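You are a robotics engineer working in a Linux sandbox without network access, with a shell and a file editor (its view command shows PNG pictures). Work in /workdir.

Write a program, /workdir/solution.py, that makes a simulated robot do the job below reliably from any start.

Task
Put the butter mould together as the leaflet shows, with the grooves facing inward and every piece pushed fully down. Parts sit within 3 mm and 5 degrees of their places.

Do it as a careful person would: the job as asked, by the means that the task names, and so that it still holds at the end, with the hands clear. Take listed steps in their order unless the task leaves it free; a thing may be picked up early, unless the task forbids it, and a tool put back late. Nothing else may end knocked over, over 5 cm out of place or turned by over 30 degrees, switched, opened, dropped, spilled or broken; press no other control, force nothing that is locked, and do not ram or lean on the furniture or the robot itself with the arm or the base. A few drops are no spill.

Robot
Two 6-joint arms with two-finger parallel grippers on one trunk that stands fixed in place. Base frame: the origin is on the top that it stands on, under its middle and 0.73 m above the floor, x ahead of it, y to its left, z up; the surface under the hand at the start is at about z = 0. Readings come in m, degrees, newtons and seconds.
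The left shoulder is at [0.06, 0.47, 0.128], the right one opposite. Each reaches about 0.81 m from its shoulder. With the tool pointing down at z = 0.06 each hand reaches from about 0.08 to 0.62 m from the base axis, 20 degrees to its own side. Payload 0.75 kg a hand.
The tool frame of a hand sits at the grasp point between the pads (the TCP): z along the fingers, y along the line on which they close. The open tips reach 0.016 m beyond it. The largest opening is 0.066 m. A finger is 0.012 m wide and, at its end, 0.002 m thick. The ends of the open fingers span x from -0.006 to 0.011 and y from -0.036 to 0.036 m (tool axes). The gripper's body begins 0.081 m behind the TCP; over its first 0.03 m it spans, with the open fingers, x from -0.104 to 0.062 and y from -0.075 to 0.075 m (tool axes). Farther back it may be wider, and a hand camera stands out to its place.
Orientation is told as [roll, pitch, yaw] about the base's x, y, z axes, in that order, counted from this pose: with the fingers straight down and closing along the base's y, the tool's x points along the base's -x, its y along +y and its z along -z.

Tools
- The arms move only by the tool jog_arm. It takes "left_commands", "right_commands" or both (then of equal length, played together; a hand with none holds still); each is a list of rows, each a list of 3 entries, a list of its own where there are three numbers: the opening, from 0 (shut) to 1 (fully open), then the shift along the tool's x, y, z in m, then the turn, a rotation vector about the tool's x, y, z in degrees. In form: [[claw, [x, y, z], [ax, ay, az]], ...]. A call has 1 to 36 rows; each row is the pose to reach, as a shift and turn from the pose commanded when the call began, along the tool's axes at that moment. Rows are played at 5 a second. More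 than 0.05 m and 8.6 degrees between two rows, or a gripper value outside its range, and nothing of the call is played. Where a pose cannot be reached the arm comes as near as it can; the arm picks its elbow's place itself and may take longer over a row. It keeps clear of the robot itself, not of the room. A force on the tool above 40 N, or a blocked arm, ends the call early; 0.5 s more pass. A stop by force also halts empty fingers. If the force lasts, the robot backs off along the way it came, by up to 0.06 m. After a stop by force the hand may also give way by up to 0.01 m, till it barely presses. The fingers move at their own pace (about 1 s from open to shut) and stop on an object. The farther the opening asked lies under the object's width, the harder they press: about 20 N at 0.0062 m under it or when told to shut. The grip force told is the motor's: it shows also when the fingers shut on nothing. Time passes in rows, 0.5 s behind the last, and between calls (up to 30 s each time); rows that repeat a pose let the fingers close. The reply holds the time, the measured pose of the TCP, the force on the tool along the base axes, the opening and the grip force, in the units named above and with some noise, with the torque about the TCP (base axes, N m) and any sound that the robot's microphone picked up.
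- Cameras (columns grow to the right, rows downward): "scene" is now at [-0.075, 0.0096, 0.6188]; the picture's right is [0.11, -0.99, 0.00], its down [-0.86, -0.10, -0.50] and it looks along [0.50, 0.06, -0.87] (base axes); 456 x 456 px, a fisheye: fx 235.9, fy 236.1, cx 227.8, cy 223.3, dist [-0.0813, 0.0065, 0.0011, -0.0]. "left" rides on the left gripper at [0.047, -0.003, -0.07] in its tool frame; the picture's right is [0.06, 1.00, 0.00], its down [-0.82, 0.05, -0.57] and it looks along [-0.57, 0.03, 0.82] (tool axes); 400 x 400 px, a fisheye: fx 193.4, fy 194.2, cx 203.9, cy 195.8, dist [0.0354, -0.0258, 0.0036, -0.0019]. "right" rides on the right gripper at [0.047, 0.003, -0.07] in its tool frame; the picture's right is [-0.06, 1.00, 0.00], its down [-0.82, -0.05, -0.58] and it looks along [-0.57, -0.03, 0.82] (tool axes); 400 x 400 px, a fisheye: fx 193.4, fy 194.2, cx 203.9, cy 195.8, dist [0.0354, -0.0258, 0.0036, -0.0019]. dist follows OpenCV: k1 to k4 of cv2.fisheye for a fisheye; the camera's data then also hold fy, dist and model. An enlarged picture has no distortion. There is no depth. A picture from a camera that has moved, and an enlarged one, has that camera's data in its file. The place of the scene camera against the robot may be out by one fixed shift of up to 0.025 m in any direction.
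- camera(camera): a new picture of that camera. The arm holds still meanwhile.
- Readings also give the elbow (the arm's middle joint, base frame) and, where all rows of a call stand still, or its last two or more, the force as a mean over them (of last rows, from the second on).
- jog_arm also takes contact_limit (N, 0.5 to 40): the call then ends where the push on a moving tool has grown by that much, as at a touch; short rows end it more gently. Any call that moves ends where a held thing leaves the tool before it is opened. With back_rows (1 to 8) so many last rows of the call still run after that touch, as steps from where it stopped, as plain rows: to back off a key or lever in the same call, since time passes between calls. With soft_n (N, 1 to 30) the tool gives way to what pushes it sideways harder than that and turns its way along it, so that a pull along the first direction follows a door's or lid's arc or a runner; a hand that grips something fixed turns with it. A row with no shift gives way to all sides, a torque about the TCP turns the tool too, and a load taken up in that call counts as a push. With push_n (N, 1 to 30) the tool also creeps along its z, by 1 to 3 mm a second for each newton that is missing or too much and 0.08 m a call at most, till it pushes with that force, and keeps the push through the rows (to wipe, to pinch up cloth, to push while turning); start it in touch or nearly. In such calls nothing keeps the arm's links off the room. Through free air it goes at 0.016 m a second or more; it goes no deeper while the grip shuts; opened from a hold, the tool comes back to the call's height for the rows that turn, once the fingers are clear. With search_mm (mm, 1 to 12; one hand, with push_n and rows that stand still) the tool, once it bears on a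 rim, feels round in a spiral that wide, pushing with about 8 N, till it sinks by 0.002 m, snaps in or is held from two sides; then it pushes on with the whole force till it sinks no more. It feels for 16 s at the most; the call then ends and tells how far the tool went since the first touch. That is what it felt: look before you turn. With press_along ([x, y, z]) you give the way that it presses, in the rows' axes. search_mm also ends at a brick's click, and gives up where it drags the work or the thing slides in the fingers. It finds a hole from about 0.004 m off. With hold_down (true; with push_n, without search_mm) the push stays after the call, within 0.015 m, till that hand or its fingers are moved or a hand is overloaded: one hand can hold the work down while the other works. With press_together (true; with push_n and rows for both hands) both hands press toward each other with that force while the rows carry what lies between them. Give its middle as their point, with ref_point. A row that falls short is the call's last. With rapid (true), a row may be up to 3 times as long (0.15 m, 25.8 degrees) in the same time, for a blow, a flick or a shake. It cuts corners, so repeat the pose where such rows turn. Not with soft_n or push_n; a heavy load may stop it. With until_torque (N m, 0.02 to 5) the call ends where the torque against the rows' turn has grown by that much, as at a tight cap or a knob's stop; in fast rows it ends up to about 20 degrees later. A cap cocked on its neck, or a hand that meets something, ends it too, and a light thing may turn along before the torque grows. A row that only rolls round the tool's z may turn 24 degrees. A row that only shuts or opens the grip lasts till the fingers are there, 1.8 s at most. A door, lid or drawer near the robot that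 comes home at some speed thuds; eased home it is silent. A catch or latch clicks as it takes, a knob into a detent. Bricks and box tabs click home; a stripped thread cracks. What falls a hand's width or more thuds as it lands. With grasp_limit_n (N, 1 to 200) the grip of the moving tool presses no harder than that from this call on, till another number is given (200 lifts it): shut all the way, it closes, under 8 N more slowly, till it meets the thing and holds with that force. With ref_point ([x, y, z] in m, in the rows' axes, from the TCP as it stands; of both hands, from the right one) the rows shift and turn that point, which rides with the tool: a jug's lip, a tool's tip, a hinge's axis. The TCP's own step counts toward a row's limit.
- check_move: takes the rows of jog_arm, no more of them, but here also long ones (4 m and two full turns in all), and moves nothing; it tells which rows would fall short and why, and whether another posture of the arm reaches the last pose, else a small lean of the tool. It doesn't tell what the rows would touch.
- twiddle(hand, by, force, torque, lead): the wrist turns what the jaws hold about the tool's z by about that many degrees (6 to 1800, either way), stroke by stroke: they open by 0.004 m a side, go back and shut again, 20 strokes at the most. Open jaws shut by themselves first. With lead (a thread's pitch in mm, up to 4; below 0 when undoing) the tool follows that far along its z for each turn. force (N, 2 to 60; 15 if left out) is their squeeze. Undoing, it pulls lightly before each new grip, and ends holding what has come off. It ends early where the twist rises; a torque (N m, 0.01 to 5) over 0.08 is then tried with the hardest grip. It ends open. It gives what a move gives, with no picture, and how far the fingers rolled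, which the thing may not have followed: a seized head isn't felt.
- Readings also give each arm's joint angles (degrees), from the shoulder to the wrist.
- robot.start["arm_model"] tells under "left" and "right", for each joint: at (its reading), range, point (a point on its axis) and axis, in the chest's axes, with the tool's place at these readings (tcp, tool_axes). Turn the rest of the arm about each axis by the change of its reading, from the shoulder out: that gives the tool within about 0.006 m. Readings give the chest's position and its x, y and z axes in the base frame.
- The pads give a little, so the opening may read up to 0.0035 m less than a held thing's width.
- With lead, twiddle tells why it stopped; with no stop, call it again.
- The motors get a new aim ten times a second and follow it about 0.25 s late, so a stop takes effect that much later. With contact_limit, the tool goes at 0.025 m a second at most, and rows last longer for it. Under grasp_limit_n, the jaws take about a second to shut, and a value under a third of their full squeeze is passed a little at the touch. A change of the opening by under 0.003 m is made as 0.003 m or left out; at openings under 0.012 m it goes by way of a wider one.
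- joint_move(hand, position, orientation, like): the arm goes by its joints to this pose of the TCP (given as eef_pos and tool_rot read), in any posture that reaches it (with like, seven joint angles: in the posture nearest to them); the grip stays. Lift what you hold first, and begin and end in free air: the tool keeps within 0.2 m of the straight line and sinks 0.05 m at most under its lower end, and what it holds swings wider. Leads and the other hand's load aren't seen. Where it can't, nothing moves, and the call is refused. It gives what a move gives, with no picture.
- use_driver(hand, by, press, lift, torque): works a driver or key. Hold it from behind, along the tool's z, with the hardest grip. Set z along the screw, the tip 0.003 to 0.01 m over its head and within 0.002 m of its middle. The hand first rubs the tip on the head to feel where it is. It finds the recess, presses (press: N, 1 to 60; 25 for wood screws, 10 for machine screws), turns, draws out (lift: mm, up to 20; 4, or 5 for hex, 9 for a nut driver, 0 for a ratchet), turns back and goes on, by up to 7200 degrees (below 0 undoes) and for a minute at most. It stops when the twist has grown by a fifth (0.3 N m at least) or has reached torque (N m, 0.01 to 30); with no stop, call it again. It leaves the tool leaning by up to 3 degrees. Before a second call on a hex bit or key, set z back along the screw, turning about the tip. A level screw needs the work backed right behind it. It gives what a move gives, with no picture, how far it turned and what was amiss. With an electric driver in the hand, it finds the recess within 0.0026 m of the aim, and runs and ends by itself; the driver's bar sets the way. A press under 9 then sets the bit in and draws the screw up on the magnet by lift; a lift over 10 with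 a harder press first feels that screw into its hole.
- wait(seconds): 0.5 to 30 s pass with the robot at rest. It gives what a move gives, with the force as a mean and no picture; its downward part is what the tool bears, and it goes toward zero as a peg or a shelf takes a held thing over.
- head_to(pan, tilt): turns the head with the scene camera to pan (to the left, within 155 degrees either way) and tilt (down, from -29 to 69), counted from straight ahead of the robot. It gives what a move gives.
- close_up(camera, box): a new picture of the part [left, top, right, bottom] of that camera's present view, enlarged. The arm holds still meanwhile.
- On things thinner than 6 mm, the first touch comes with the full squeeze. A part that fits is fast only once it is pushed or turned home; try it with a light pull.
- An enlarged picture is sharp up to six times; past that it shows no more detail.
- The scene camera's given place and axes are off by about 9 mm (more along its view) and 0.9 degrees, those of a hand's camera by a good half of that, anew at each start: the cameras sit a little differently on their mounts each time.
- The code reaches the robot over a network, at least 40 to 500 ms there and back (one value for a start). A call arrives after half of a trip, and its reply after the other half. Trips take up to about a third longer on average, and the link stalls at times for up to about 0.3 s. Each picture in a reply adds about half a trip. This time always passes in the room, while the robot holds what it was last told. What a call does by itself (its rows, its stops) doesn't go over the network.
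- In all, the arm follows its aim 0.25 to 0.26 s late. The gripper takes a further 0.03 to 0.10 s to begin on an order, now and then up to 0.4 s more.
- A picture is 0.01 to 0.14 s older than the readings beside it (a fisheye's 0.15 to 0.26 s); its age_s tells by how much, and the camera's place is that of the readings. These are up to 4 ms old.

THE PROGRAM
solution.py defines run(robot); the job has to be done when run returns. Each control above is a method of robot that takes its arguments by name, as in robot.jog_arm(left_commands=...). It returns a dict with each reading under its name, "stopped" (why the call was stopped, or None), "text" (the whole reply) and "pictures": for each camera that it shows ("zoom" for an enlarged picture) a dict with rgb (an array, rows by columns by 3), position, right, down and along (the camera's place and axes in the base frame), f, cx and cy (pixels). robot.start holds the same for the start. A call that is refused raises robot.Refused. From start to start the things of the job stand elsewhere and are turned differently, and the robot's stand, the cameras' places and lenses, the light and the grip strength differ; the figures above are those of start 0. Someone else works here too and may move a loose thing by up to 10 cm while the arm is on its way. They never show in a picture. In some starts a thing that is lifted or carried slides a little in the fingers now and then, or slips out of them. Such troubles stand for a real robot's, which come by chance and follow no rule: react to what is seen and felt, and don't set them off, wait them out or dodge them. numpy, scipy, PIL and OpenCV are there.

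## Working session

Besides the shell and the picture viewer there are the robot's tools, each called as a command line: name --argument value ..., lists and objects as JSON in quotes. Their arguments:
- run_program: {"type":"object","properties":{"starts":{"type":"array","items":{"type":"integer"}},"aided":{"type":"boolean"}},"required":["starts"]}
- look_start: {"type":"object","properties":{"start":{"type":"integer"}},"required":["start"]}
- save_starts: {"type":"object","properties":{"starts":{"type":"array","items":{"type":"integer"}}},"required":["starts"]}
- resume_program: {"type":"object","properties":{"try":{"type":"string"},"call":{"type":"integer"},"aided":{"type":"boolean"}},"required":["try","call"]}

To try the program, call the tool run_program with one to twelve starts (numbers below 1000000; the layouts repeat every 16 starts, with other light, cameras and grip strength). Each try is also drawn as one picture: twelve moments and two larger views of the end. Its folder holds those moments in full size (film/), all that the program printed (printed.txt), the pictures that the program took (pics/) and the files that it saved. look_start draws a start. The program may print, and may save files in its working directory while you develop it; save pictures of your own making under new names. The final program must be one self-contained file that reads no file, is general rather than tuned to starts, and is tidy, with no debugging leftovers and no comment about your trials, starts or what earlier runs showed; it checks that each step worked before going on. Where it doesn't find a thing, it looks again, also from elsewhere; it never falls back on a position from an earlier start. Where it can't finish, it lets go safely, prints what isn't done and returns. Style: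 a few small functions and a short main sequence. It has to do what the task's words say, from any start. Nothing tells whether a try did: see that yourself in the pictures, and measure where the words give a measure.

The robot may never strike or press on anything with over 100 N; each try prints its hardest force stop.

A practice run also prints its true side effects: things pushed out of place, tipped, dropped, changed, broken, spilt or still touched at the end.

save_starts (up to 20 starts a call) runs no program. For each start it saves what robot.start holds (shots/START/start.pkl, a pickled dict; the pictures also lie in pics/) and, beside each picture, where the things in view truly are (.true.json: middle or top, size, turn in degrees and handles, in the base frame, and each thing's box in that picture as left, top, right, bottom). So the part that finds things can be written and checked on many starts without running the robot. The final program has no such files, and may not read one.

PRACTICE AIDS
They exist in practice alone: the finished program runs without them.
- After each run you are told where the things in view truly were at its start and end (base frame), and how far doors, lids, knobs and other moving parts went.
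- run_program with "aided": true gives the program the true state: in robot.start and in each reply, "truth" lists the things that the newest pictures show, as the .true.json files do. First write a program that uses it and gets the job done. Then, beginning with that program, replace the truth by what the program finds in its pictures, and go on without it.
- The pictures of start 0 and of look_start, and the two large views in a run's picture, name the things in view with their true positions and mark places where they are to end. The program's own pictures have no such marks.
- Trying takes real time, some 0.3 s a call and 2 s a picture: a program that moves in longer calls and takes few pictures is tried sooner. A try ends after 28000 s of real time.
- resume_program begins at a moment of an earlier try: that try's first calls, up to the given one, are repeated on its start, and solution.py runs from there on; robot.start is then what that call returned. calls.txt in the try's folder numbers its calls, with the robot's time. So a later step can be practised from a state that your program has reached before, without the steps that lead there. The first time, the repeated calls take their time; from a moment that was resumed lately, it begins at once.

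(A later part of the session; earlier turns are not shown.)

```bash
cd /workdir && cat src/d_bench.py
```

```text
# ---------------------------------------------------------------- the bench and what is seen of it

WIDTHS = (0.5, 1, 1, 1.5, 1.5, 2.5)
GRIP_DOUBT = np.array([3 * MM, 0.6 * MM, 4 * MM, 2 * DEG, 4 * DEG, 1 * DEG])


def attitudes(shape):
    pitches = (0, 12, 24) if shape is LONG_BOARD else (0, 20, 45, 70, 90)
    return [turn('y', pitch * DEG) @ turn('x', roll * DEG)
            for pitch in pitches for roll in np.arange(0, 360 if pitch < 90 else 1, 22.5)]


def camera_pose(picture):
    pose = shift(*picture['position'])
    pose[:3, :3] = Rotation.from_matrix(np.c_[picture['right'], picture['down'], picture['along']]).as_matrix()
    return pose


class Bench:
    """The robot, the things on the table, and the looks that keep their poses up to date."""

    def __init__(self, robot):
        self.robot = robot
        self.arms = [Arm(robot, 'left'), Arm(robot, 'right')]
        self.scene, self.levelled, self.earlier = Frame('scene'), False, None
        self.leaflet, self.base = Frame('leaflet', shape=LEAFLET), Frame('base', shape=BASE)
        self.rack, self.presser = Frame('rack', shape=RACK), Frame('presser', shape=PRESSER)
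        self.long_boards = [Frame('long board', shift(0, y, 0.006), self.rack, LONG_BOARD) for y in (-0.06, 0)]
        self.end_boards = [Frame('end board', shift(x, 0.06, 0.006), self.rack, END_BOARD) for x in (-0.06, 0.06)]
        self.yokes = [Frame('yoke', shape=YOKE) for _ in SIDES]
        self.parts = self.long_boards + self.end_boards + self.yokes + [self.presser]
        self.everything = [self.leaflet, self.base, self.rack, *self.parts[::-1]]
        self.lost, self.setbacks, self.failed = {t for t in self.everything if not t.parent}, 0, []
        self.fixtures = [Frame('pole', shape=POLE)] + [
            Frame('foot', shift(*arm.shoulder[:2]), shape=ARM_FOOT) for arm in self.arms]

    def other(self, arm):
        return self.arms[arm is self.arms[0]]

    def group(self, thing):
        """The thing and what is known to stand on it."""
        return [t for t in self.everything if t is thing or thing in t.chain and t not in self.lost]

    @property
    def known(self):
        return [t for t in self.everything if self.lost.isdisjoint(t.chain)]

    @property
    def things(self):
        """What is known to be on the table, or on something there."""
        return [t for t in self.known if all(t is not arm.held for arm in self.arms)]

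    def read(self, reply):
        for arm in self.arms:
            arm.read(reply)

    def enlarge(self, camera, points, margin=12):
        """An enlarged picture of the part of a camera's view that holds these points."""
        lens = self.robot.start['pictures'][camera.name]
        local = apply(inv(camera.pose), points)
        radial = norm(local[:, :2], axis=1) + 1e-9
        angle = np.minimum(np.arctan2(radial, local[:, 2]), 0.95)
        offsets = local[:, :2] * (lens['f'] * (angle + lens['dist'][0] * angle ** 3) / radial)[:, None]
        limit = (0.85 if camera is self.scene else 0.72) * lens['f']
        box = np.clip([offsets.min(0) - margin, offsets.max(0) + margin],
                      [[-limit], [30 - limit]], [[limit - 30], [limit]])
        box = np.clip(box + [lens['cx'], lens['cy']], 0, len(lens['rgb']) - 1)
        return self.robot.close_up(camera=camera.name, box=[int(v) for v in box.ravel()])['pictures']['zoom']

    def view(self, camera, things, margin=25):
        points = np.vstack([apply(t.pose, t.shape.points) for t in things])
        picture = self.enlarge(camera, points, 10 if camera is self.scene else margin)
        robot = self.fixtures[:1] + [piece for arm in self.arms for piece in arm.body()]
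        return View(camera, picture['rgb'], picture['f'], (picture['cx'], picture['cy']), robot)

    def overview(self):
        tiles = [np.array([(x, y, 0) for x in xs for y in np.linspace(middle - 0.19, middle + 0.19, 3)])
                 for middle in (0, -0.38, 0.38) for xs in ((0.31, 0.7), (-0.04, 0.29))]
        robot = self.fixtures + [piece for arm in self.arms for piece in arm.body(arm.q)]
        return View(self.scene, *mosaic([self.enlarge(self.scene, points) for points in tiles]), robot)

    def check(self, thing, view):
        """Follows a loose thing in a view, and counts a thing as lost if the view does not show it."""
        thing.local = before = thing.home if thing.parent else thing.local
        sigma = spread(0.5, 0.4, flat=True) if thing.parent else spread(4, 2, flat=True)
        self.lost.discard(thing)
        if belied(Fit({thing: sigma}).solve([view], self.group(thing), self.known, (1, 3))):
            self.lost.add(thing)
        if thing in self.lost or thing.parent:
            thing.local = before

    def unexplained(self, view, mask):
        covered = np.zeros(mask.shape, np.uint8)
        for solid in self.known + view.robot:
            for corners in solid.shape.corners:
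                silhouette(view, apply(solid.pose, corners), covered)
        return cv2.morphologyEx(np.uint8(mask & (covered == 0)), cv2.MORPH_OPEN, np.ones((3, 3)))

    def find(self, thing, view, mask):
        """Searches the whole table for a thing that stands upright, together with what stands on it."""
        group, last, found = self.group(thing), thing.pose, []
        sigma = spread(4, 2.5, flat=True) + [0, 0, 0 if self.levelled else 12 * MM, 0, 0, 0]
        self.lost.add(thing)
        thing.put(np.eye(4))
        for pose in [last] + candidates(view, group, self.unexplained(view, mask), table_spots(view, 6 * MM), 6):
            thing.put(pose)
            quality = support(Fit({thing: sigma}).solve([view], group, self.known + group))
            if quality > 0.45 and clearance([thing], self.things + self.fixtures) > -12 * MM:
                found.append((quality + 0.04 * (pose is last), thing.pose))
        thing.put(max(found, key=first, default=(0, last))[1])
        if found:
            self.lost.remove(thing)

    def settle(self, thing, eye):
        """Slides a thing along a line of sight to the lowest place where it is not inside another."""
        pose, shape = thing.pose, thing.shape
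        level = moved_about(pose, shape.middle, tilt_of(pose))
        if abs(apply(level, shape.corners) - apply(pose, shape.corners)).max() < 2.5 * MM:
            pose = level
        ray = eye - apply(pose, shape.middle)
        for height in np.arange(0, 0.12, 1 * MM) - shape.bottom(pose):
            thing.put(shift(*ray * height / ray[2]) @ pose)
            if all(clearance([Frame('probe', shift(z=z) @ thing.pose, shape=shape)], self.things) > -1.8 * MM
                   for z in (0, 3 * MM)):
                return

    def weigh(self, thing, pose, views, hands):
        """Fits a lost thing from a guess and lets it settle. Gives (evidence, pose, least support)."""
        group = self.group(thing)
        solids = self.known + group
        thing.put(pose)
        rough = Fit({thing: spread(6, 6), **hands})
        rough.solve(views, group, solids)
        self.settle(thing, views[0].camera.pose[:3, 3])
        seen = Fit({thing: spread(1.5, 1.5, thing.lies_flat), **hands}).solve(views, group, solids)
        shown = [support(own) for view in views if (own := [s for s in seen if s.view is view]) or view is views[-1]]
        outcome = evidence(seen), thing.pose, min(shown)
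        rough.restore(rough.expected)
        return outcome

    def guesses(self, thing, view, last):
        """The likeliest poses of a lost thing in one view; a part may lie in any attitude."""
        mask, spots, poses = colour_masks(view)[0], table_spots(view, 6 * MM), [last]
        if view.camera is self.scene and self.earlier and self.setbacks < 4:
            mask &= changes(view, self.earlier)
        for attitude in attitudes(thing.shape) if thing in self.parts else [np.eye(4)]:
            thing.put(thing.shape.resting(attitude))
            poses += candidates(view, self.group(thing), mask, spots, 3)
        weighed = sorted((self.weigh(thing, pose, [view], {}) for pose in poses), key=first, reverse=True)
        return [pose for _, pose, _ in weighed[:5]]

    def identify(self, thing, guesses, overview, arm, view):
        """Takes a lost thing as found if a hand's view bears out one of the guesses, or one turned over."""
        middle = thing.shape.middle
        flips = [np.eye(4)] + [shift(*middle) @ turn(axis, np.pi) @ shift(*-middle) for axis in 'xyz']
        weighed = [self.weigh(thing, pose @ flip, [overview, view], {arm.hand: arm.doubt() / 2})
                   for pose in guesses for flip in flips]
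        merit, pose, shown = max(weighed, key=first)
        thing.put(pose @ flips[1] if thing.shape is END_BOARD and pose[2, 2] < 0 else pose)
        if shown > 0.7 and merit > 0.36 * len(thing.shape.points):
            self.lost.remove(thing)
        return thing not in self.lost

    def register(self, arm, view):
        """Fits a hand to the known things in its view, and sets their edges aside."""
        free = {t: spread(1.5, 0.7, flat=True) for t in self.things if not t.parent}
        view.forget(Fit({arm.hand: arm.doubt(), **free}).solve([view], self.things, self.known, (0.5, 1, 1)))

    def level(self, view):
        """Corrects the scene camera so that the things found stand on the table."""
        standing = [t for t in self.things if not t.parent]
        for thing in standing:
            ray = thing.pose[:3, 3] - self.scene.pose[:3, 3]
            thing.local = shift(*(-ray * thing.pose[2, 3] / ray[2])) @ thing.local
        for _ in range(2):
            seen = sightings([view], [t for t in self.things if t is not self.leaflet], self.known)
            free = {self.scene: spread(12, 0.8), **{t: spread(20, 3, flat=True) for t in standing}}
            Fit(free).refine(seen, (6, 5, 4, 3, 2))
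            for thing in standing:
                Fit({thing: spread(4, 1.5, flat=True)}).solve([view], self.group(thing), self.known)
        self.levelled = True

    def survey(self):
        """Checks every thing in the scene camera, and finds anew those that were moved across the table."""
        view = self.overview()
        wood, paper = colour_masks(view)
        for thing in self.things:
            if not thing.parent:
                self.check(thing, view)
        for thing in self.everything:
            if (thing in self.lost or self.setbacks) and not (thing.parent or self.levelled and thing in self.parts):
                self.find(thing, view, paper if thing is self.leaflet else wood)
        if not self.levelled:
            self.level(view)
        for thing in self.things:
            if thing.parent:
                self.check(thing, view)
        return view

    def calibrate(self, arm):
        """Finds how a hand's camera sits on its mount, from the outlines of the half-open fingers."""
        fingers = gripper(arm.hand, arm.opening, finger_marks())[1:]
        view = self.view(arm.camera, fingers)
        view.robot = []
        sigma = np.r_[MM * np.array([3.5, 3.5, 6]), [0.4 * DEG] * 3]
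        seen = Fit({arm.camera: sigma}).solve([view], fingers, [], (1, 1, 1.5, 1.5, 2, 2))
        return len(seen) == 2 and min(support([s]) for s in seen) > 0.75

    def look(self, arms, target, loose=None):
        """Fits the hands, and what they hold, to the target and what stands together with it."""
        self.read(self.robot.wait(seconds=1))
        root, scene = target.chain[-1], self.scene.local
        standing = self.group(root)
        loads = [arm.held for arm in arms if arm.held]
        views = [self.view(camera, standing + loads) for camera in [self.scene] + [arm.camera for arm in arms]]
        for thing in standing:
            thing.local = thing.home if thing.parent else thing.local
        free = {t: spread(0.6, 0.4, flat=True) for t in standing}
        free.update({root: spread(2.5, 1.5, standing[0].lies_flat), self.scene: spread(1.2, 0.12)})
        free.update({arm.hand: arm.doubt() for arm in arms})
        free.update({arm.grip: GRIP_DOUBT for arm in arms if arm.held})
        if loose:
            free[loose] = spread(2, 2)
        fit = Fit(free)
        for view in views:
            seen = fit.solve([view], standing, self.known, WIDTHS)
        if loads:
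            seen = fit.solve(views, loads, self.known, WIDTHS)
        self.scene.local = scene
        return self.accept(fit, seen, arms, loads or [target])

    def accept(self, fit, seen, arms, wanted):
        by_hands = [s for s in seen if s.view.camera is not self.scene]
        if (min(support(by_hands), support([s for s in by_hands if s.thing in wanted])) < 0.55
                or belied([s for s in seen if s not in by_hands])):
            fit.restore(fit.expected)
            raise Trouble(f'the {wanted[0].name} is not where it was expected')
        for arm in arms:
            if support([s for s in seen if s.view.camera is arm.camera]) > 0.55:
                arm.learn()
        return seen
```

```bash
cd /workdir && cat src/b_vision.py
```

```text
# ---------------------------------------------------------------- fitting shapes to pictures

class View:
    """An undistorted picture, the frame of its camera, and the pieces of the robot that may hide things in it."""

    def __init__(self, camera, image, focal, centre, robot):
        self.camera, self.focal, self.centre, self.robot = camera, focal, np.array(centre), robot
        self.image = cv2.GaussianBlur(np.float32(image), (0, 0), 0.7)
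        self.size = np.array(image.shape[1::-1])
        changes = norm(np.diff(self.image[::4], axis=1), axis=2)
        self.grain = np.percentile(changes[changes > 0], 40)
        self.chamfer, self.taken = None, np.zeros(image.shape[:2], np.uint8)

    def project(self, points):
        local = apply(inv(self.camera.pose), points)
        depth = np.maximum(local[..., 2], 5 * MM)
        return self.centre + self.focal * local[..., :2] / depth[..., None], depth

    def slopes(self, points):
        """How the pixels of these points move as the points move."""
        pixels, depth = self.project(points)
        axes = self.camera.pose[:3, :3].T
        return (self.focal * axes[:2] - (pixels - self.centre)[:, :, None] * axes[2]) / depth[:, None, None]

    def contrast(self, brightness):
        """The least change per pixel that counts as an edge."""
        return np.maximum(0.025 * (brightness + 40), 2.6 * self.grain)

    def lookup(self, table, pixels, *layer):
        index = np.clip(pixels + 0.5, 0, self.size - 1).astype(int)
        return table[(*layer, index[..., 1], index[..., 0])]

    def forget(self, seen):
        """Leaves the edges of known things out of later searches."""
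        self.chamfer = None
        for _, pixels, directions in (s.now() for s in seen):
            cv2.polylines(self.taken, np.int32(pixels[:, None] + directions[:, None] * [[-2 * MM], [2 * MM]] + 0.5),
                          False, 1, 3)

    def edge_distance(self, pixels, directions):
        """Pixels to the nearest edge that runs about the same way."""
        if self.chamfer is None:
            dx, dy = (cv2.Sobel(self.image, -1, *order) / self.contrast(self.image) for order in ((1, 0), (0, 1)))
            edges = cv2.Canny(np.int16(dx * 10), np.int16(dy * 10), 60, 120, L2gradient=True) > 255 * self.taken
            doubled = np.arctan2(2 * (dx * dy).sum(2), (dx * dx - dy * dy).sum(2))
            self.chamfer = np.array([
                cv2.distanceTransform(np.uint8(~edges | (np.cos(doubled - k * np.pi / 6) < 0.85)), cv2.DIST_L2, 3)
                for k in range(12)])
        layer = np.round(np.arctan2(directions[..., 0], -directions[..., 1]) * 12 / np.pi).astype(int) % 12
        return self.lookup(self.chamfer, pixels, layer)

    def edge_offset(self, pixels, normals, reach):
        """Offset along each normal to the likeliest edge within reach, or NaN."""
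        steps = np.arange(-reach - 1, reach + 1.1, 0.5)
        line = pixels[:, None] + normals[:, None] * steps[:, None]
        beside = normals[:, None, ::-1] * [1.5, -1.5]
        profile = sum(cv2.remap(self.image, np.float32(line + k * beside), None, cv2.INTER_CUBIC,
                                borderMode=cv2.BORDER_REPLICATE) for k in (-1, 0, 1)) / 3
        slope = norm(profile[:, 2:] - profile[:, :-2], axis=2) / self.contrast(profile.mean((1, 2)))[:, None]
        before, here, after = slope[:, :-2], slope[:, 1:-1], slope[:, 2:]
        merit = np.minimum(here, 4) * np.exp(-1.4 * (steps[2:-2] / reach) ** 2)
        merit *= (here > before) & (here >= after) & (here > 1)
        best = np.arange(len(pixels)), merit.argmax(1)
        fine = (before - after)[best] / np.minimum((before - 2 * here + after)[best], -1e-6) / 4
        return np.where(merit[best] > 0, steps[2:-2][best[1]] + fine, np.nan)


def normals_of(directions):
    return directions[:, ::-1] * [1, -1] / norm(directions, axis=1, keepdims=True)


class Sighting:
    """The edge points of one thing that nothing hides in one view."""

    def __init__(self, view, thing, solids):
        self.view, self.thing = view, thing
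        self.local, self.tangents = thing.shape.points, thing.shape.tangents
        points, pixels, directions = self.now()
        shown = np.flatnonzero((pixels > 4).all(1) & (pixels < view.size - 5).all(1)
                               & (norm(directions, axis=1) > 0.3 * view.focal / view.project(points)[1]))
        for solid in solids + view.robot:
            if len(shown):
                back, margin = inv(solid.pose), -0.03 * MM if solid is thing else solid.margin
                eye = apply(back, view.camera.pose[:3, 3])
                shown = shown[~solid.shape.hides(eye, apply(back, points[shown]), margin)]
        self.local, self.tangents = self.local[shown], self.tangents[shown]

    def now(self):
        """The points in the room, their pixels and their edges' directions in the picture."""
        pose = self.thing.pose
        points = apply(pose, self.local)
        directions = np.einsum('nij,nj->ni', self.view.slopes(points), self.tangents @ pose[:3, :3].T)
        return points, self.view.project(points)[0], directions

    def motion(self, frame, points):
        """How the pixels move as the frame is nudged."""
        sign = (frame in self.thing.chain) - (frame in self.view.camera.chain)
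        if not sign:
            return np.zeros((len(points), 2, 6))
        axes = frame.parent_pose[:3, :3]
        slopes = sign * self.view.slopes(points) @ axes
        return np.concatenate([slopes, np.cross(((points - frame.pose[:3, 3]) @ axes)[:, None], slopes)], 2)

    def errors(self, reach):
        """Points, normals, pixel offsets to the picture's edges, and the offsets' expected size."""
        points, pixels, directions = self.now()
        normals = normals_of(directions)
        noise = np.hypot(0.4, 0.2 * MM * self.view.focal / self.view.project(points)[1])
        return points, normals, self.view.edge_offset(pixels, normals, reach), noise


def sightings(views, things, solids):
    every = (Sighting(view, thing, solids) for view in views for thing in things)
    return [seen for seen in every if len(seen.local) > 3]


def hits(seen):
    """Which of the visible edge points lie on edges in the pictures."""
    return np.concatenate([[]] + [abs(offset) < 2 * noise for _, _, offset, noise in (s.errors(3) for s in seen)])


def support(seen):
    return hits(seen).mean() if seen else 0.0


def belied(seen):
    """Whether enough of the things is visible to tell that they are not there."""
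    shown = hits(seen)
    return shown.sum() < 0.45 * len(shown) - 8


def evidence(seen):
    """By how many the hits outnumber the misses, apart from edges that known things have taken."""
    fresh = np.concatenate([[]] + [s.view.lookup(s.view.taken, s.now()[1]) == 0 for s in seen])
    return ((2 * hits(seen) - 1) * fresh).sum()


class Fit:
    """Frames {frame: sigma} that are moved about their present poses till edges match the pictures."""

    def __init__(self, free):
        self.frames, self.sigma = list(free), np.concatenate(list(free.values()))
        self.expected, self.doubt, self.seen = self.poses(), np.eye(len(self.sigma)), []

    def poses(self):
        return [frame.local for frame in self.frames]

    def restore(self, poses):
        for frame, pose in zip(self.frames, poses):
            frame.local = pose

    def moved(self):
        return np.concatenate([step_between(*pair) for pair in zip(self.expected, self.poses())]) / self.sigma

    def move(self, change):
        for frame, step in zip(self.frames, (change * self.sigma).reshape(-1, 6)):
            frame.local = nudged(frame.local, step)

    def motion(self, seen, points):
        return np.concatenate([seen.motion(frame, points) for frame in self.frames], 2) * self.sigma

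    def search(self, seen, width):
        """Tries many poses within the doubt that is left, and takes the one whose edges match best."""
        basis = width * np.linalg.cholesky(self.doubt)
        points, pixels, directions = zip(*(s.now() for s in seen))
        motion = np.concatenate([self.motion(*pair) for pair in zip(seen, points)]) @ basis
        pixels, directions = np.vstack(pixels), np.vstack(directions)
        across = np.einsum('ni,nij->nj', normals_of(directions), motion)
        power, axes = (a[..., :-8:-1] for a in np.linalg.eigh(across.T @ across / len(across)))
        leverage = np.cumsum(((across @ axes) ** 2 / (abs(power) + 0.5)).sum(1) + 1)
        chosen = np.searchsorted(leverage, np.linspace(0, leverage[-1], 250, endpoint=False))
        cuts = np.searchsorted(chosen, np.cumsum([len(p) for p in points])[:-1])
        pixels, directions, motion = pixels[chosen], directions[chosen], np.float32(motion[chosen] @ axes)
        power = ((across[chosen] @ axes) ** 2).mean(0)
        count = int(np.clip(150 * np.prod(np.sqrt(1 + power / 16)), 300, 6000))
        guesses = np.r_[np.zeros((1, len(power))), RANDOM.normal(size=(count, len(power)))]
        for blur in (8, 5, 3, 2):
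            places = np.split(pixels + np.tensordot(np.float32(guesses), motion, (1, 2)), cuts, 1)
            misses = np.hstack([s.view.edge_distance(*pair)
                                for s, *pair in zip(seen, places, np.split(directions, cuts))])
            cost = np.minimum(misses, blur).mean(1) / blur + 0.003 * (guesses ** 2).sum(1)
            best = guesses[np.argsort(cost)[:max(4, count * blur // 800)]]
            scatter = RANDOM.normal(size=(30 * len(best), len(power))) / np.sqrt(3 + power / (0.3 * blur) ** 2)
            guesses = np.r_[best, np.repeat(best, 30, 0) + scatter]
        self.move(basis @ axes @ best[0])

    def refine(self, seen, reaches=(4, 3, 2, 2)):
        """Robust least squares on the offsets to the nearest edges."""
        for reach in reaches:
            rows, wanted = [np.empty((0, len(self.sigma)))], [[]]
            for s in seen:
                points, normals, offset, noise = s.errors(reach)
                good = np.isfinite(offset)
                rows.append((np.einsum('ni,nij->nj', normals, self.motion(s, points)) / noise[:, None])[good])
                wanted.append((offset / noise)[good])
            rows, wanted, moved = np.vstack(rows), np.concatenate(wanted), self.moved()
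            change = np.zeros(len(self.sigma))
            for _ in range(5):
                weighted = rows.T * 0.2 / (1 + ((wanted - rows @ change) / (0.5 * reach)) ** 2)
                self.doubt = inv(weighted @ rows + np.eye(len(self.sigma)))
                change = self.doubt @ (weighted @ wanted - moved)
            self.move(change)

    def solve(self, views, things, solids, widths=(1,)):
        """Takes in more of what is seen, once for each width of search, and keeps the best outcome."""
        start, outcomes = (self.poses(), self.doubt), []
        for width in widths:
            self.restore(start[0])
            self.doubt, shown = start[1], sightings(views, things, solids)
            for scale in (1.3 * width, 0.6):
                if shown:
                    self.search(shown, scale)
                    shown = sightings(views, things, solids)
            seen = self.seen + shown
            self.refine(seen)
            outcomes.append((evidence(seen) - (self.moved() ** 2).sum(), self.poses(), self.doubt, seen))
        _, poses, self.doubt, self.seen = max(outcomes, key=lambda outcome: outcome[0])
        self.restore(poses)
        return self.seen


# ---------------------------------------------------------------- finding things on the table

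def mosaic(pictures, focal=620.0):
    """Joins enlarged pictures of one camera, evening out their exposure. Gives (image, focal length, centre)."""
    scales = [focal / p['f'] for p in pictures]
    starts = np.array([[-p['cx'] * k, -p['cy'] * k] for p, k in zip(pictures, scales)])
    ends = starts + [[(len(p['rgb']) - 1) * k] for p, k in zip(pictures, scales)]
    origin = starts.min(0)
    size = tuple(int(n) for n in ends.max(0) - origin)
    canvas = np.full((size[1], size[0], 3), np.nan, np.float32)
    for picture, k, start in zip(pictures, scales, starts - origin):
        tile = cv2.warpAffine(np.float32(picture['rgb']), np.c_[k * np.eye(2), start], size,
                              borderValue=[np.nan] * 3)
        gains = (canvas / (tile + 1e-3))[np.isfinite(canvas + tile).all(2)]
        canvas = np.where(np.isnan(canvas), tile * (np.median(gains, 0) if len(gains) else 1), canvas)
    return np.where(np.isnan(canvas), np.nanmedian(canvas, (0, 1)), canvas), focal, -origin


def table_spots(view, step):
    """A grid over as much of the table as the view shows."""
    spots = np.array([(x, y, 0) for x in np.arange(-0.04, 0.7, step) for y in np.arange(-0.56, 0.561, step)])
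    pixels = view.project(spots)[0]
    return spots[((pixels > 0) & (pixels < view.size)).all(1)]


def colour_masks(view):
    """Where the view shows wood and where paper, judged against the grey of the table."""
    table = table_spots(view, 20 * MM)
    tone = np.log(cv2.GaussianBlur(view.image, (0, 0), 1) + 8)
    samples = view.lookup(tone, view.project(table)[0])
    cool = samples[:, 0] - samples[:, 2]
    tone -= np.median(samples[cool < np.percentile(cool, 25) + 0.15], 0)
    warmth = tone[..., 0] - tone[..., 2]
    labels = cv2.connectedComponents(cv2.dilate(np.uint8(warmth > 0.2), np.ones((7, 7))))[1]
    on_table = np.bincount(labels.ravel(), silhouette(view, table).ravel()) / np.bincount(labels.ravel())
    return (warmth > 0.2) & (on_table[labels] > 0.6), (tone[..., 2] > 0.45) & (warmth < 0.3)


def changes(view, earlier):
    """Where a view differs from an earlier one of the same camera, and just round that."""
    old = cv2.warpAffine(earlier.image, np.c_[np.eye(2), view.centre - earlier.centre], tuple(view.size))
    ratio = cv2.GaussianBlur(np.log((view.image + 10) / (old + 10)), (0, 0), 1.2)
    return cv2.dilate(np.uint8(norm(ratio - np.median(ratio, (0, 1)), axis=2) > 0.15), np.ones((15, 15))) > 0


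def silhouette(view, points, canvas=None):
    canvas = np.zeros(view.size[::-1], np.uint8) if canvas is None else canvas
    return cv2.fillConvexPoly(canvas, cv2.convexHull(np.int32(view.project(points)[0].clip(-9999, 9999))), 1)


def candidates(view, group, mask, spots, count):
    """Poses, best first, that lay the top edges of a group of things within the mask and on edges."""
    points = np.vstack([apply(t.pose, t.shape.points) for t in group])
    tangents = np.vstack([t.shape.tangents @ t.pose[:3, :3].T for t in group])
    on_top = ~np.any([t.shape.hides(apply(inv(t.pose), np.array([0, 0, 1.0])), apply(inv(t.pose), points), t.margin)
                      for t in group], 0)
    points, tangents, mask = points[on_top], tangents[on_top], cv2.dilate(np.uint8(mask), np.ones((7, 7)))
    spots = spots[view.lookup(mask, view.project(spots + points.mean(0) * [0, 0, 1])[0]) > 0]
    few, some = (np.linspace(0, len(points) - 1, n).astype(int) for n in (16, 120))
    found = []
    for yaw in np.arange(0, 360, 5) * DEG:
        turned, along = (apply(turn('z', yaw), a) for a in (points, tangents))
        near = spots[view.lookup(mask, view.project(spots[:, None] + turned[few])[0]).mean(1) > 0.8]
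        pixels = view.project(near[:, None] + turned[some])[0]
        directions = view.project(near[:, None] + turned[some] + along[some] * MM)[0] - pixels
        cost = np.minimum(view.edge_distance(pixels, directions), 6).mean(1) - 6 * view.lookup(mask, pixels).mean(1)
        found += [(cost[i], yaw, near[i]) for i in np.argsort(cost)[:count]]
    kept = []
    for _, yaw, spot in sorted(found, key=lambda f: f[0]):
        if len(kept) < count and all(norm(spot - s) > 12 * MM or np.cos(yaw - y) < 0.97 for y, s in kept):
            kept.append((yaw, spot))
    return [shift(*spot) @ turn('z', yaw) @ group[0].pose for yaw, spot in kept]
```

```bash
cd /workdir && cat src/f_task.py
```

```text
# ---------------------------------------------------------------- handling the parts

SEAT = {LONG_BOARD: (0, 34.5, 20), END_BOARD: (60, 0, 28), YOKE: (81, 0, 46), PRESSER: (0, 0, 68)}
INSERTION = {LONG_BOARD: 14 * MM, END_BOARD: 52 * MM, YOKE: 34 * MM, PRESSER: 12 * MM}


def free_seats(bench, shape):
    """Poses in the base's frame where a part of this shape belongs and none sits yet."""
    taken = [t.local for t in bench.things if t.parent is bench.base and t.shape is shape]
    seats = [turn('z', side) @ shift(*MM * np.array(SEAT[shape])) @ turn('z', flip)
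             for side in (0, np.pi) for flip in ((-np.pi / 2, np.pi / 2) if shape in (END_BOARD, YOKE) else (0,))]
    return [seat for seat in seats if all(norm((seat - other)[:2, 3]) > 20 * MM for other in taken)]


def adapted(bench, shape, seat):
    """A seat in the room, moved as far as the boards that take the part are seen to stand off their own seats."""
    if shape is LONG_BOARD:
        return bench.base.pose @ seat
    a, b = (apply(t.local @ inv(t.home), seat[:3, 3] + t.home[:3, 3] * [0, 1, 0]) for t in bench.long_boards)
    middle, yaw = (a + b) / 2, -np.arctan((b - a)[0] / (b - a)[1])
    if shape is PRESSER:
        middle[0], yaw = np.mean([t.local[0, 3] for t in bench.end_boards]), 0
    return bench.base.pose @ nudged(seat, np.r_[middle - seat[:3, 3], 0, 0, yaw])


def offset(pose, reference):
    """The shift and turn of a pose from another, along that one's axes."""
    return step_between(np.eye(4), inv(reference) @ pose)


def misfit(part, pose):
    """How far the part's lowest corners are from where a pose has them, along that pose's axes."""
    corners = apply(pose, part.shape.corners.reshape(-1, 3))
    corners = corners[corners[:, 2] < corners[:, 2].min() + 2 * MM]
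    return abs((apply(part.pose @ inv(pose), corners) - corners) @ pose[:3, :3]).max(0)


def upward(height):
    return np.array([0, 0, height, 0, 0, 0])


def forward(arm, distance):
    return np.r_[distance * arm.hand.pose[:3, 2], 0, 0, 0]


def tool_for(arm, pose):
    """The tool pose that gives the held part this pose."""
    return pose @ inv(arm.held.pose) @ arm.hand.pose


def close_in(bench, arm, part, grasp):
    """Brings the open fingers to just before a part, by sight."""
    arms = [a for a in bench.arms if a is arm or a.held is part]
    sideways = min(2 * MM, (grasp.opening - grasp.width) / 5)
    tolerance = np.array([4 * MM, sideways, 4 * MM, 2 * DEG, 3 * DEG, 2 * DEG])
    arm.open_to(grasp.opening)
    travel(bench, arm, arm.joints(drawn_back(part.pose @ grasp.tool, grasp, 40 * MM)))
    for attempt in range(5):
        bench.look(arms, part)
        ready = drawn_back(part.pose @ grasp.tool, grasp, 8 * MM)
        print('  pick', offset(arm.hand.pose, ready) / spread(1, 1))  #D
        if (abs(offset(arm.hand.pose, ready)) < tolerance * (1 + 0.2 * attempt)).all():
            return
        arm.arrive(ready, lambda: 1.4 * abs(offset(arm.hand.pose, ready) / tolerance).max())
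    raise Trouble(f'cannot get over the {part.name}')


def reach_in(bench, arm, part, grasp):
    close_in(bench, arm, part, grasp)
    arm.glide(forward(arm, -offset(arm.hand.pose, part.pose @ grasp.tool)[2]), speed=0.025, contact_limit=25)


def take(bench, arm, part, grasp):
    """Pinches a part, whether it lies somewhere or the other hand holds it."""
    reach_in(bench, arm, part, grasp)
    tool = part.pose @ grasp.tool
    for _ in range(3):
        miss = offset(arm.hand.pose, tool)[:3]
        if miss[2] < -min(8 * MM, 0.6 * grasp.depth):
            raise Trouble(f'the fingers do not get round the {part.name}')
        if abs(miss[1]) > 0.8 * MM or abs(miss[2]) > 0.2 * grasp.depth:
            arm.glide(np.r_[tool[:3, :3] @ miss * -0.8, 0, 0, 0])
    arm.open_to(0)
    miss = offset(arm.hand.pose, tool)
    print('  closed', arm.opening, arm.reply[arm.name + '_grip_force'], miss / spread(1, 1))  #D
    if abs(arm.opening - grasp.width) > 4.5 * MM:
        raise Trouble(f'missed the {part.name}')
    arm.grip.local = shift(*FINGERTIP)
    part.put(arm.hand.pose @ inv(grasp.tool @ nudged(np.eye(4), miss * [1, 0, 1, 0, 1, 0])), arm.grip)
    arm.held, arm.grasp = part, grasp


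def get_clear(bench, arm):
    """Lifts a loaded hand, or draws an empty one back, till there is room around it."""
    others = [t for t in bench.everything if t is not arm.held] + [TABLE_TOP]
    for _ in range(3):
        if clearance(arm.body()[2:] + arm.load(arm.q), others) < 12 * MM:
            arm.relax()
            if not arm.held and arm.claw == 0:
                arm.open_to(arm.opening + 14 * MM)
            arm.glide(upward(LIFT) if arm.held else forward(arm, -LIFT), speed=0.06)


def pick_up(bench, arm, part, grasp):
    try:
        take(bench, arm, part, grasp)
    except Trouble:
        bench.failed.append(part.pose @ grasp.tool)
        if not part.parent:
            bench.lost.add(part)
        raise
    get_clear(bench, arm)
    check_grip(bench, arm)


def check_grip(bench, arm):
    part, fit = arm.held, Fit({arm.grip: GRIP_DOUBT})
    seen = fit.solve([bench.view(arm.camera, [part])], [part], bench.known, (1, 2, 2, 3, 4))
    print('  lifted', support(seen), step_between(inv(arm.grasp.tool), inv(arm.hand.pose) @ part.pose) / spread(1, 1))  #D
    if support(seen) < 0.45:
        fit.restore(fit.expected)
    return support(seen) >= 0.45


def let_go(arm):
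    """Opens the fingers and draws them back off what they held."""
    arm.held = None
    arm.relax()
    arm.open_to(arm.opening + 14 * MM)
    arm.glide(forward(arm, -arm.grasp.depth - 20 * MM), speed=0.08)


def push_down(arm, pose):
    """Lowers the held part step by step till the arm presses on it."""
    aim, unsupported = (arm.held.pose - pose)[2, 3], arm.support
    for _ in range(12):
        drop = np.clip(aim + 6 * MM, 4 * MM, 12 * MM)
        arm.glide(upward(-drop), speed=0.02)
        aim -= drop
        short = (arm.held.pose - pose)[2, 3] - aim
        print('  down', offset(arm.held.pose, pose) / spread(1, 1), round(arm.support - unsupported, 1))  #D
        if short > 15 * MM or short > 4 * MM and arm.support - unsupported > 7:
            return


def insert(bench, arm, seat):
    """Lines the held part up over its seat, pushes it down, and lets go once it is seen to be in."""
    part, above, aside = arm.held, shift(z=INSERTION[arm.held.shape] + 4 * MM), np.zeros(2)
    hover = Frame('load', above @ bench.base.pose @ seat, shape=part.shape)
    travel(bench, arm, arm.joints(tool_for(arm, shift(z=18 * MM) @ hover.pose)))
    busy = arm.body(arm.joints(tool_for(arm, hover.pose)))
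    arms = bench.arms if watch(bench, bench.other(arm), hover, busy, (22, 32, 42), 0.2 * bench.setbacks) else [arm]
    arms = sorted(arms, key=lambda a: a is not arm)
    for _ in range(10):
        bench.look(arms, bench.base)
        goal = adapted(bench, part.shape, seat) @ shift(*aside)
        print('  hover', offset(part.pose, above @ goal) / spread(1, 1), 'goal', offset(goal, bench.base.pose @ seat) / spread(1, 1))  #D

        def badness():
            return (misfit(part, above @ goal) / [0.55 * MM, 0.55 * MM, 2.5 * MM]).max()
        far = badness() > 6
        if badness() > 1.2:
            arm.arrive(tool_for(arm, above @ goal), badness)
        if far:
            continue
        push_down(arm, goal)
        bench.look(arms, bench.base)
        off = offset(part.pose, bench.base.pose @ seat)
        print('  seat', off / spread(1, 1))  #D
        if off[2] < 2.5 * MM and norm(off[:2]) < 4 * MM:
            return release(bench, arms, seat)
        aside = np.clip(aside - np.clip(0.25 * off[:2], -0.5 * MM, 0.5 * MM), -1 * MM, 1 * MM)
        arm.relax()
        arm.glide(upward((above @ goal - part.pose)[2, 3] + 8 * MM))
    raise Trouble(f'the {part.name} does not go in')


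def release(bench, arms, seat):
    part = arms[0].held
    part.put(bench.base.pose @ seat, bench.base)
    let_go(arms[0])
    bench.look(arms, part, loose=part)
    off = offset(part.local, seat)
    print('  released', off / spread(1, 1))  #D
    if off[2] > 3 * MM or norm(off[:2]) > 5 * MM:
        part.put(part.pose)
        raise Trouble(f'the {part.name} did not stay down')


def set_down(bench, arm, spot):
    part, hover = arm.held, shift(z=10 * MM) @ spot
    travel(bench, arm, arm.joints(tool_for(arm, shift(z=30 * MM) @ spot)))
    check_grip(bench, arm)
    arm.arrive(tool_for(arm, hover), lambda: misfit(part, hover).max() / (3.5 * MM))
    push_down(arm, spot)
    level = nudged(part.pose, tilt_of(part.pose))
    part.put(shift(z=-part.shape.bottom(level)) @ level)
    let_go(arm)


def put_away(bench, arm):
    """Lays the held part on the table with the side up by which it is held."""
    part, hold = arm.held, present_hold(arm)
    attitude = min((turn('x', roll * DEG) for roll in range(0, 360, 90)), key=lambda a: lean_of(a @ hold[2].tool))
    way = min(itertools.islice(relays(bench, part, [hold], attitude), 10), key=first, default=None)
    if not way:
        raise Trouble(f'no room to put the {part.name} down')
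    set_down(bench, arm, way.pose)


def hand_over(bench, giver):
    """Has the other hand take the held part by its top."""
    part, hold = giver.held, present_hold(giver)[2]
    way = meeting(bench, part, giver, hold)
    if not way:
        return put_away(bench, giver)
    print('MEET', way.cost, way.grasp.tool[:3, 3], lean_of(way.grasp.tool) / DEG, way.pose[:3, 3])  #D
    travel(bench, giver, giver.joints(way.pose @ hold.tool))
    take(bench, way.arm, part, way.grasp)
    let_go(giver)


def shove(bench, part, way):
    print('PLAN', part.name, way.arm.name, 'fallen tilt', 0, 'SHOVE', (way.pose - part.pose)[:3, 3])  #D
    reach_in(bench, way.arm, part, way.grasp)
    bench.lost.add(part)
    way.arm.glide(step_between(part.pose, way.pose), contact_limit=25)


def retrieve(bench, part):
    """Gets a fallen part into a hand that holds it by its top, or first pushes it out into the open."""
    choice = list(odd_grasps(part))
    holds = list(itertools.islice(free_holds(bench, part, part.pose, choice), 50))
    needed = holds[0][0] - 3 if holds else np.inf
    ways = [way for way in itertools.islice(shoves(bench, part, choice), 12 * int(needed > 4)) if way.cost < needed]
    if ways:
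        return shove(bench, part, min(ways, key=first))
    if not holds:
        raise Trouble(f'no way to get hold of the {part.name}')
    _, arm, grasp = min(holds, key=lambda hold: hold[0] + (meeting(bench, part, *hold[1:]) or [20])[0])
    print('PLAN', part.name, arm.name, 'fallen tilt', round(lean_of(part.pose @ grasp.tool) / DEG), round(grasp.width / MM), np.array([grasp.opening, grasp.depth]) / MM, apply(grasp.tool, FINGERTIP) / MM, grasp.tool[:3, 1:3].T.ravel())  #D
    pick_up(bench, arm, part, grasp)
    hand_over(bench, arm)


# ---------------------------------------------------------------- the job

def hunt(bench, thing, overview):
    """Searches for a lost thing with the scene camera, and then with the hands' cameras from several sides."""
    last, parent = thing.pose, thing.parent
    overview.forget(sightings([overview], bench.things, bench.known))
    guesses = bench.guesses(thing, overview, last)
    for attempt, pose in enumerate([guesses[0], guesses[0], last]):
        sight = Frame('sight', pose, shape=thing.shape)
        arms = sorted((a for a in bench.arms if not a.held), key=lambda a: norm(a.shoulder - pose[:3, 3]))
        arm = arms[attempt % len(arms)]
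        arm.open_to(FULL_OPENING)
        if watch(bench, arm, sight, bench.other(arm).body(), (45, 58), 0.3 * (attempt + bench.setbacks)):
            bench.read(bench.robot.wait(seconds=1))
            view = bench.view(arm.camera, [sight], 50 if attempt < 2 else 200)
            bench.register(arm, view)
            if not bench.identify(thing, guesses, overview, arm, view):
                bench.identify(thing, bench.guesses(thing, view, last), overview, arm, view)
            park(bench, arm)
        if thing not in bench.lost:
            for seat in free_seats(bench, thing.shape) if thing in bench.parts else []:
                if misfit(thing, bench.base.pose @ seat).max() < 3.5 * MM:
                    thing.put(bench.base.pose @ seat, bench.base)
            return
    thing.put(last, parent)


def notice_drop(bench, arm):
    part = arm.held
    if part and arm.opening < arm.grasp.width - 4.5 * MM:
        part.put(shift(z=-part.shape.bottom(part.pose)) @ part.pose)
        bench.lost.add(part)
        arm.held = None


def take_stock(bench):
    """Gets the hands out of the way and brings up to date where everything is."""
    bench.read(bench.robot.wait(seconds=1))
    for step in (notice_drop, get_clear, park):
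        for arm in sorted(bench.arms, key=lambda a: a.held is not None):
            step(bench, arm)
    overview = bench.survey()
    for thing in sorted(bench.everything[1:], key=lambda t: t.parent is not None):
        if thing in bench.lost and thing.parent:
            bench.check(thing, overview)
        if thing in bench.lost:
            hunt(bench, thing, overview)
    if bench.base in bench.lost:
        raise Trouble('cannot find the base')
    if not bench.setbacks and bench.lost.isdisjoint(bench.parts):
        bench.earlier = overview


def calibrate_hand(bench, arm):
    """Shows a hand its own fingers over the base, and the base itself."""
    middle = bench.base.pose[:3, 3] + [0, 0, 0.03]
    bearing = np.arctan2(*(middle - arm.shoulder)[1::-1])
    arm.open_to(30 * MM)
    for swerve in (0, 20, -20, 40, -40):
        travel(bench, arm, viewpoint(arm, middle, bearing + swerve * DEG, 45 * DEG, 0.22, above=0))
        bench.read(bench.robot.wait(seconds=1))
        if bench.calibrate(arm):
            arm.open_to(FULL_OPENING)
            bench.look([arm], bench.base)
            return park(bench, arm)
    raise Trouble(f'the {arm.name} camera does not show the fingers')


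def calibrate(bench):
    """Calibrates both hands, and takes the error that they share out of the scene camera's place."""
    for arm in bench.arms:
        calibrate_hand(bench, arm)
    shared = -np.mean([arm.bias[6:] for arm in bench.arms], 0) * [1, 1, 0]
    for frame in [bench.scene] + [t for t in bench.everything if not t.parent]:
        frame.local = shift(*shared) @ frame.local
    for arm in bench.arms:
        arm.bias[6:] += shared


def undone(bench):
    return [part for part in bench.parts if part.parent is not bench.base or part in bench.lost]


def advance(bench):
    """Takes the next part one carry nearer to its seat. Tells whether there was anything left to do."""
    if not undone(bench):
        return False
    holder = next((arm for arm in bench.arms if arm.held), None)
    part = holder.held if holder else undone(bench)[0]
    if part in bench.lost:
        raise Trouble(f'cannot find the {part.name}')
    if holder and not (check_grip(bench, holder) and part.shape is undone(bench)[0].shape):
        put_away(bench, holder)
        bench.lost.add(part)
        return True
    base = bench.base.pose
    holds = [present_hold(holder)] if holder else list(free_holds(bench, part, part.pose, grasps(part.shape)))
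    way = plan(bench, part, holds, [base @ seat for seat in free_seats(bench, part.shape)],
               INSERTION[part.shape] + 22 * MM)
    if not way:
        hand_over(bench, holder) if holder else retrieve(bench, part)
        return True
    print('PLAN', part.name, way.arm.name, round(way.cost, 2), 'tilt', round(lean_of(way.grasp.tool) / DEG), way.pose[:3, 3])  #D
    if not holder:
        pick_up(bench, way.arm, part, way.grasp)
    if part.shape.bottom(way.pose) > 10 * MM:
        insert(bench, way.arm, inv(base) @ way.pose)
    else:
        set_down(bench, way.arm, way.pose)
    return True


def persist(bench, step):
    """Takes stock and does a step, and does both again as long as there is hope."""
    for bench.setbacks in range(8):
        try:
            take_stock(bench)
            return step(bench)
        except Trouble as trouble:
            print('Setback:', trouble)
    raise Trouble('too many setbacks')


def give_up(bench):
    """Lays down whatever is held and moves the hands clear, as far as that goes."""
    for step in (notice_drop, get_clear, put_away, park):
        for arm in bench.arms:
            try:
                if arm.held or step is not put_away:
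                    step(bench, arm)
            except Trouble as trouble:
                print('While giving up:', trouble)


def run(robot):
    bench = Bench(robot)
    robot.head_to(pan=0, tilt=60)
    robot.wait(seconds=0.5)
    bench.scene.local = camera_pose(robot.camera(camera='scene')['pictures']['scene'])
    try:
        persist(bench, calibrate)
        if all(persist(bench, advance) for _ in range(50)):
            raise Trouble('no end to the carrying')
    except Trouble as trouble:
        print('Giving up:', trouble)
        give_up(bench)
    left = ', '.join(part.name for part in undone(bench))
    print(f'Not in place: {left}.' if left else 'The mould is put together.')
```

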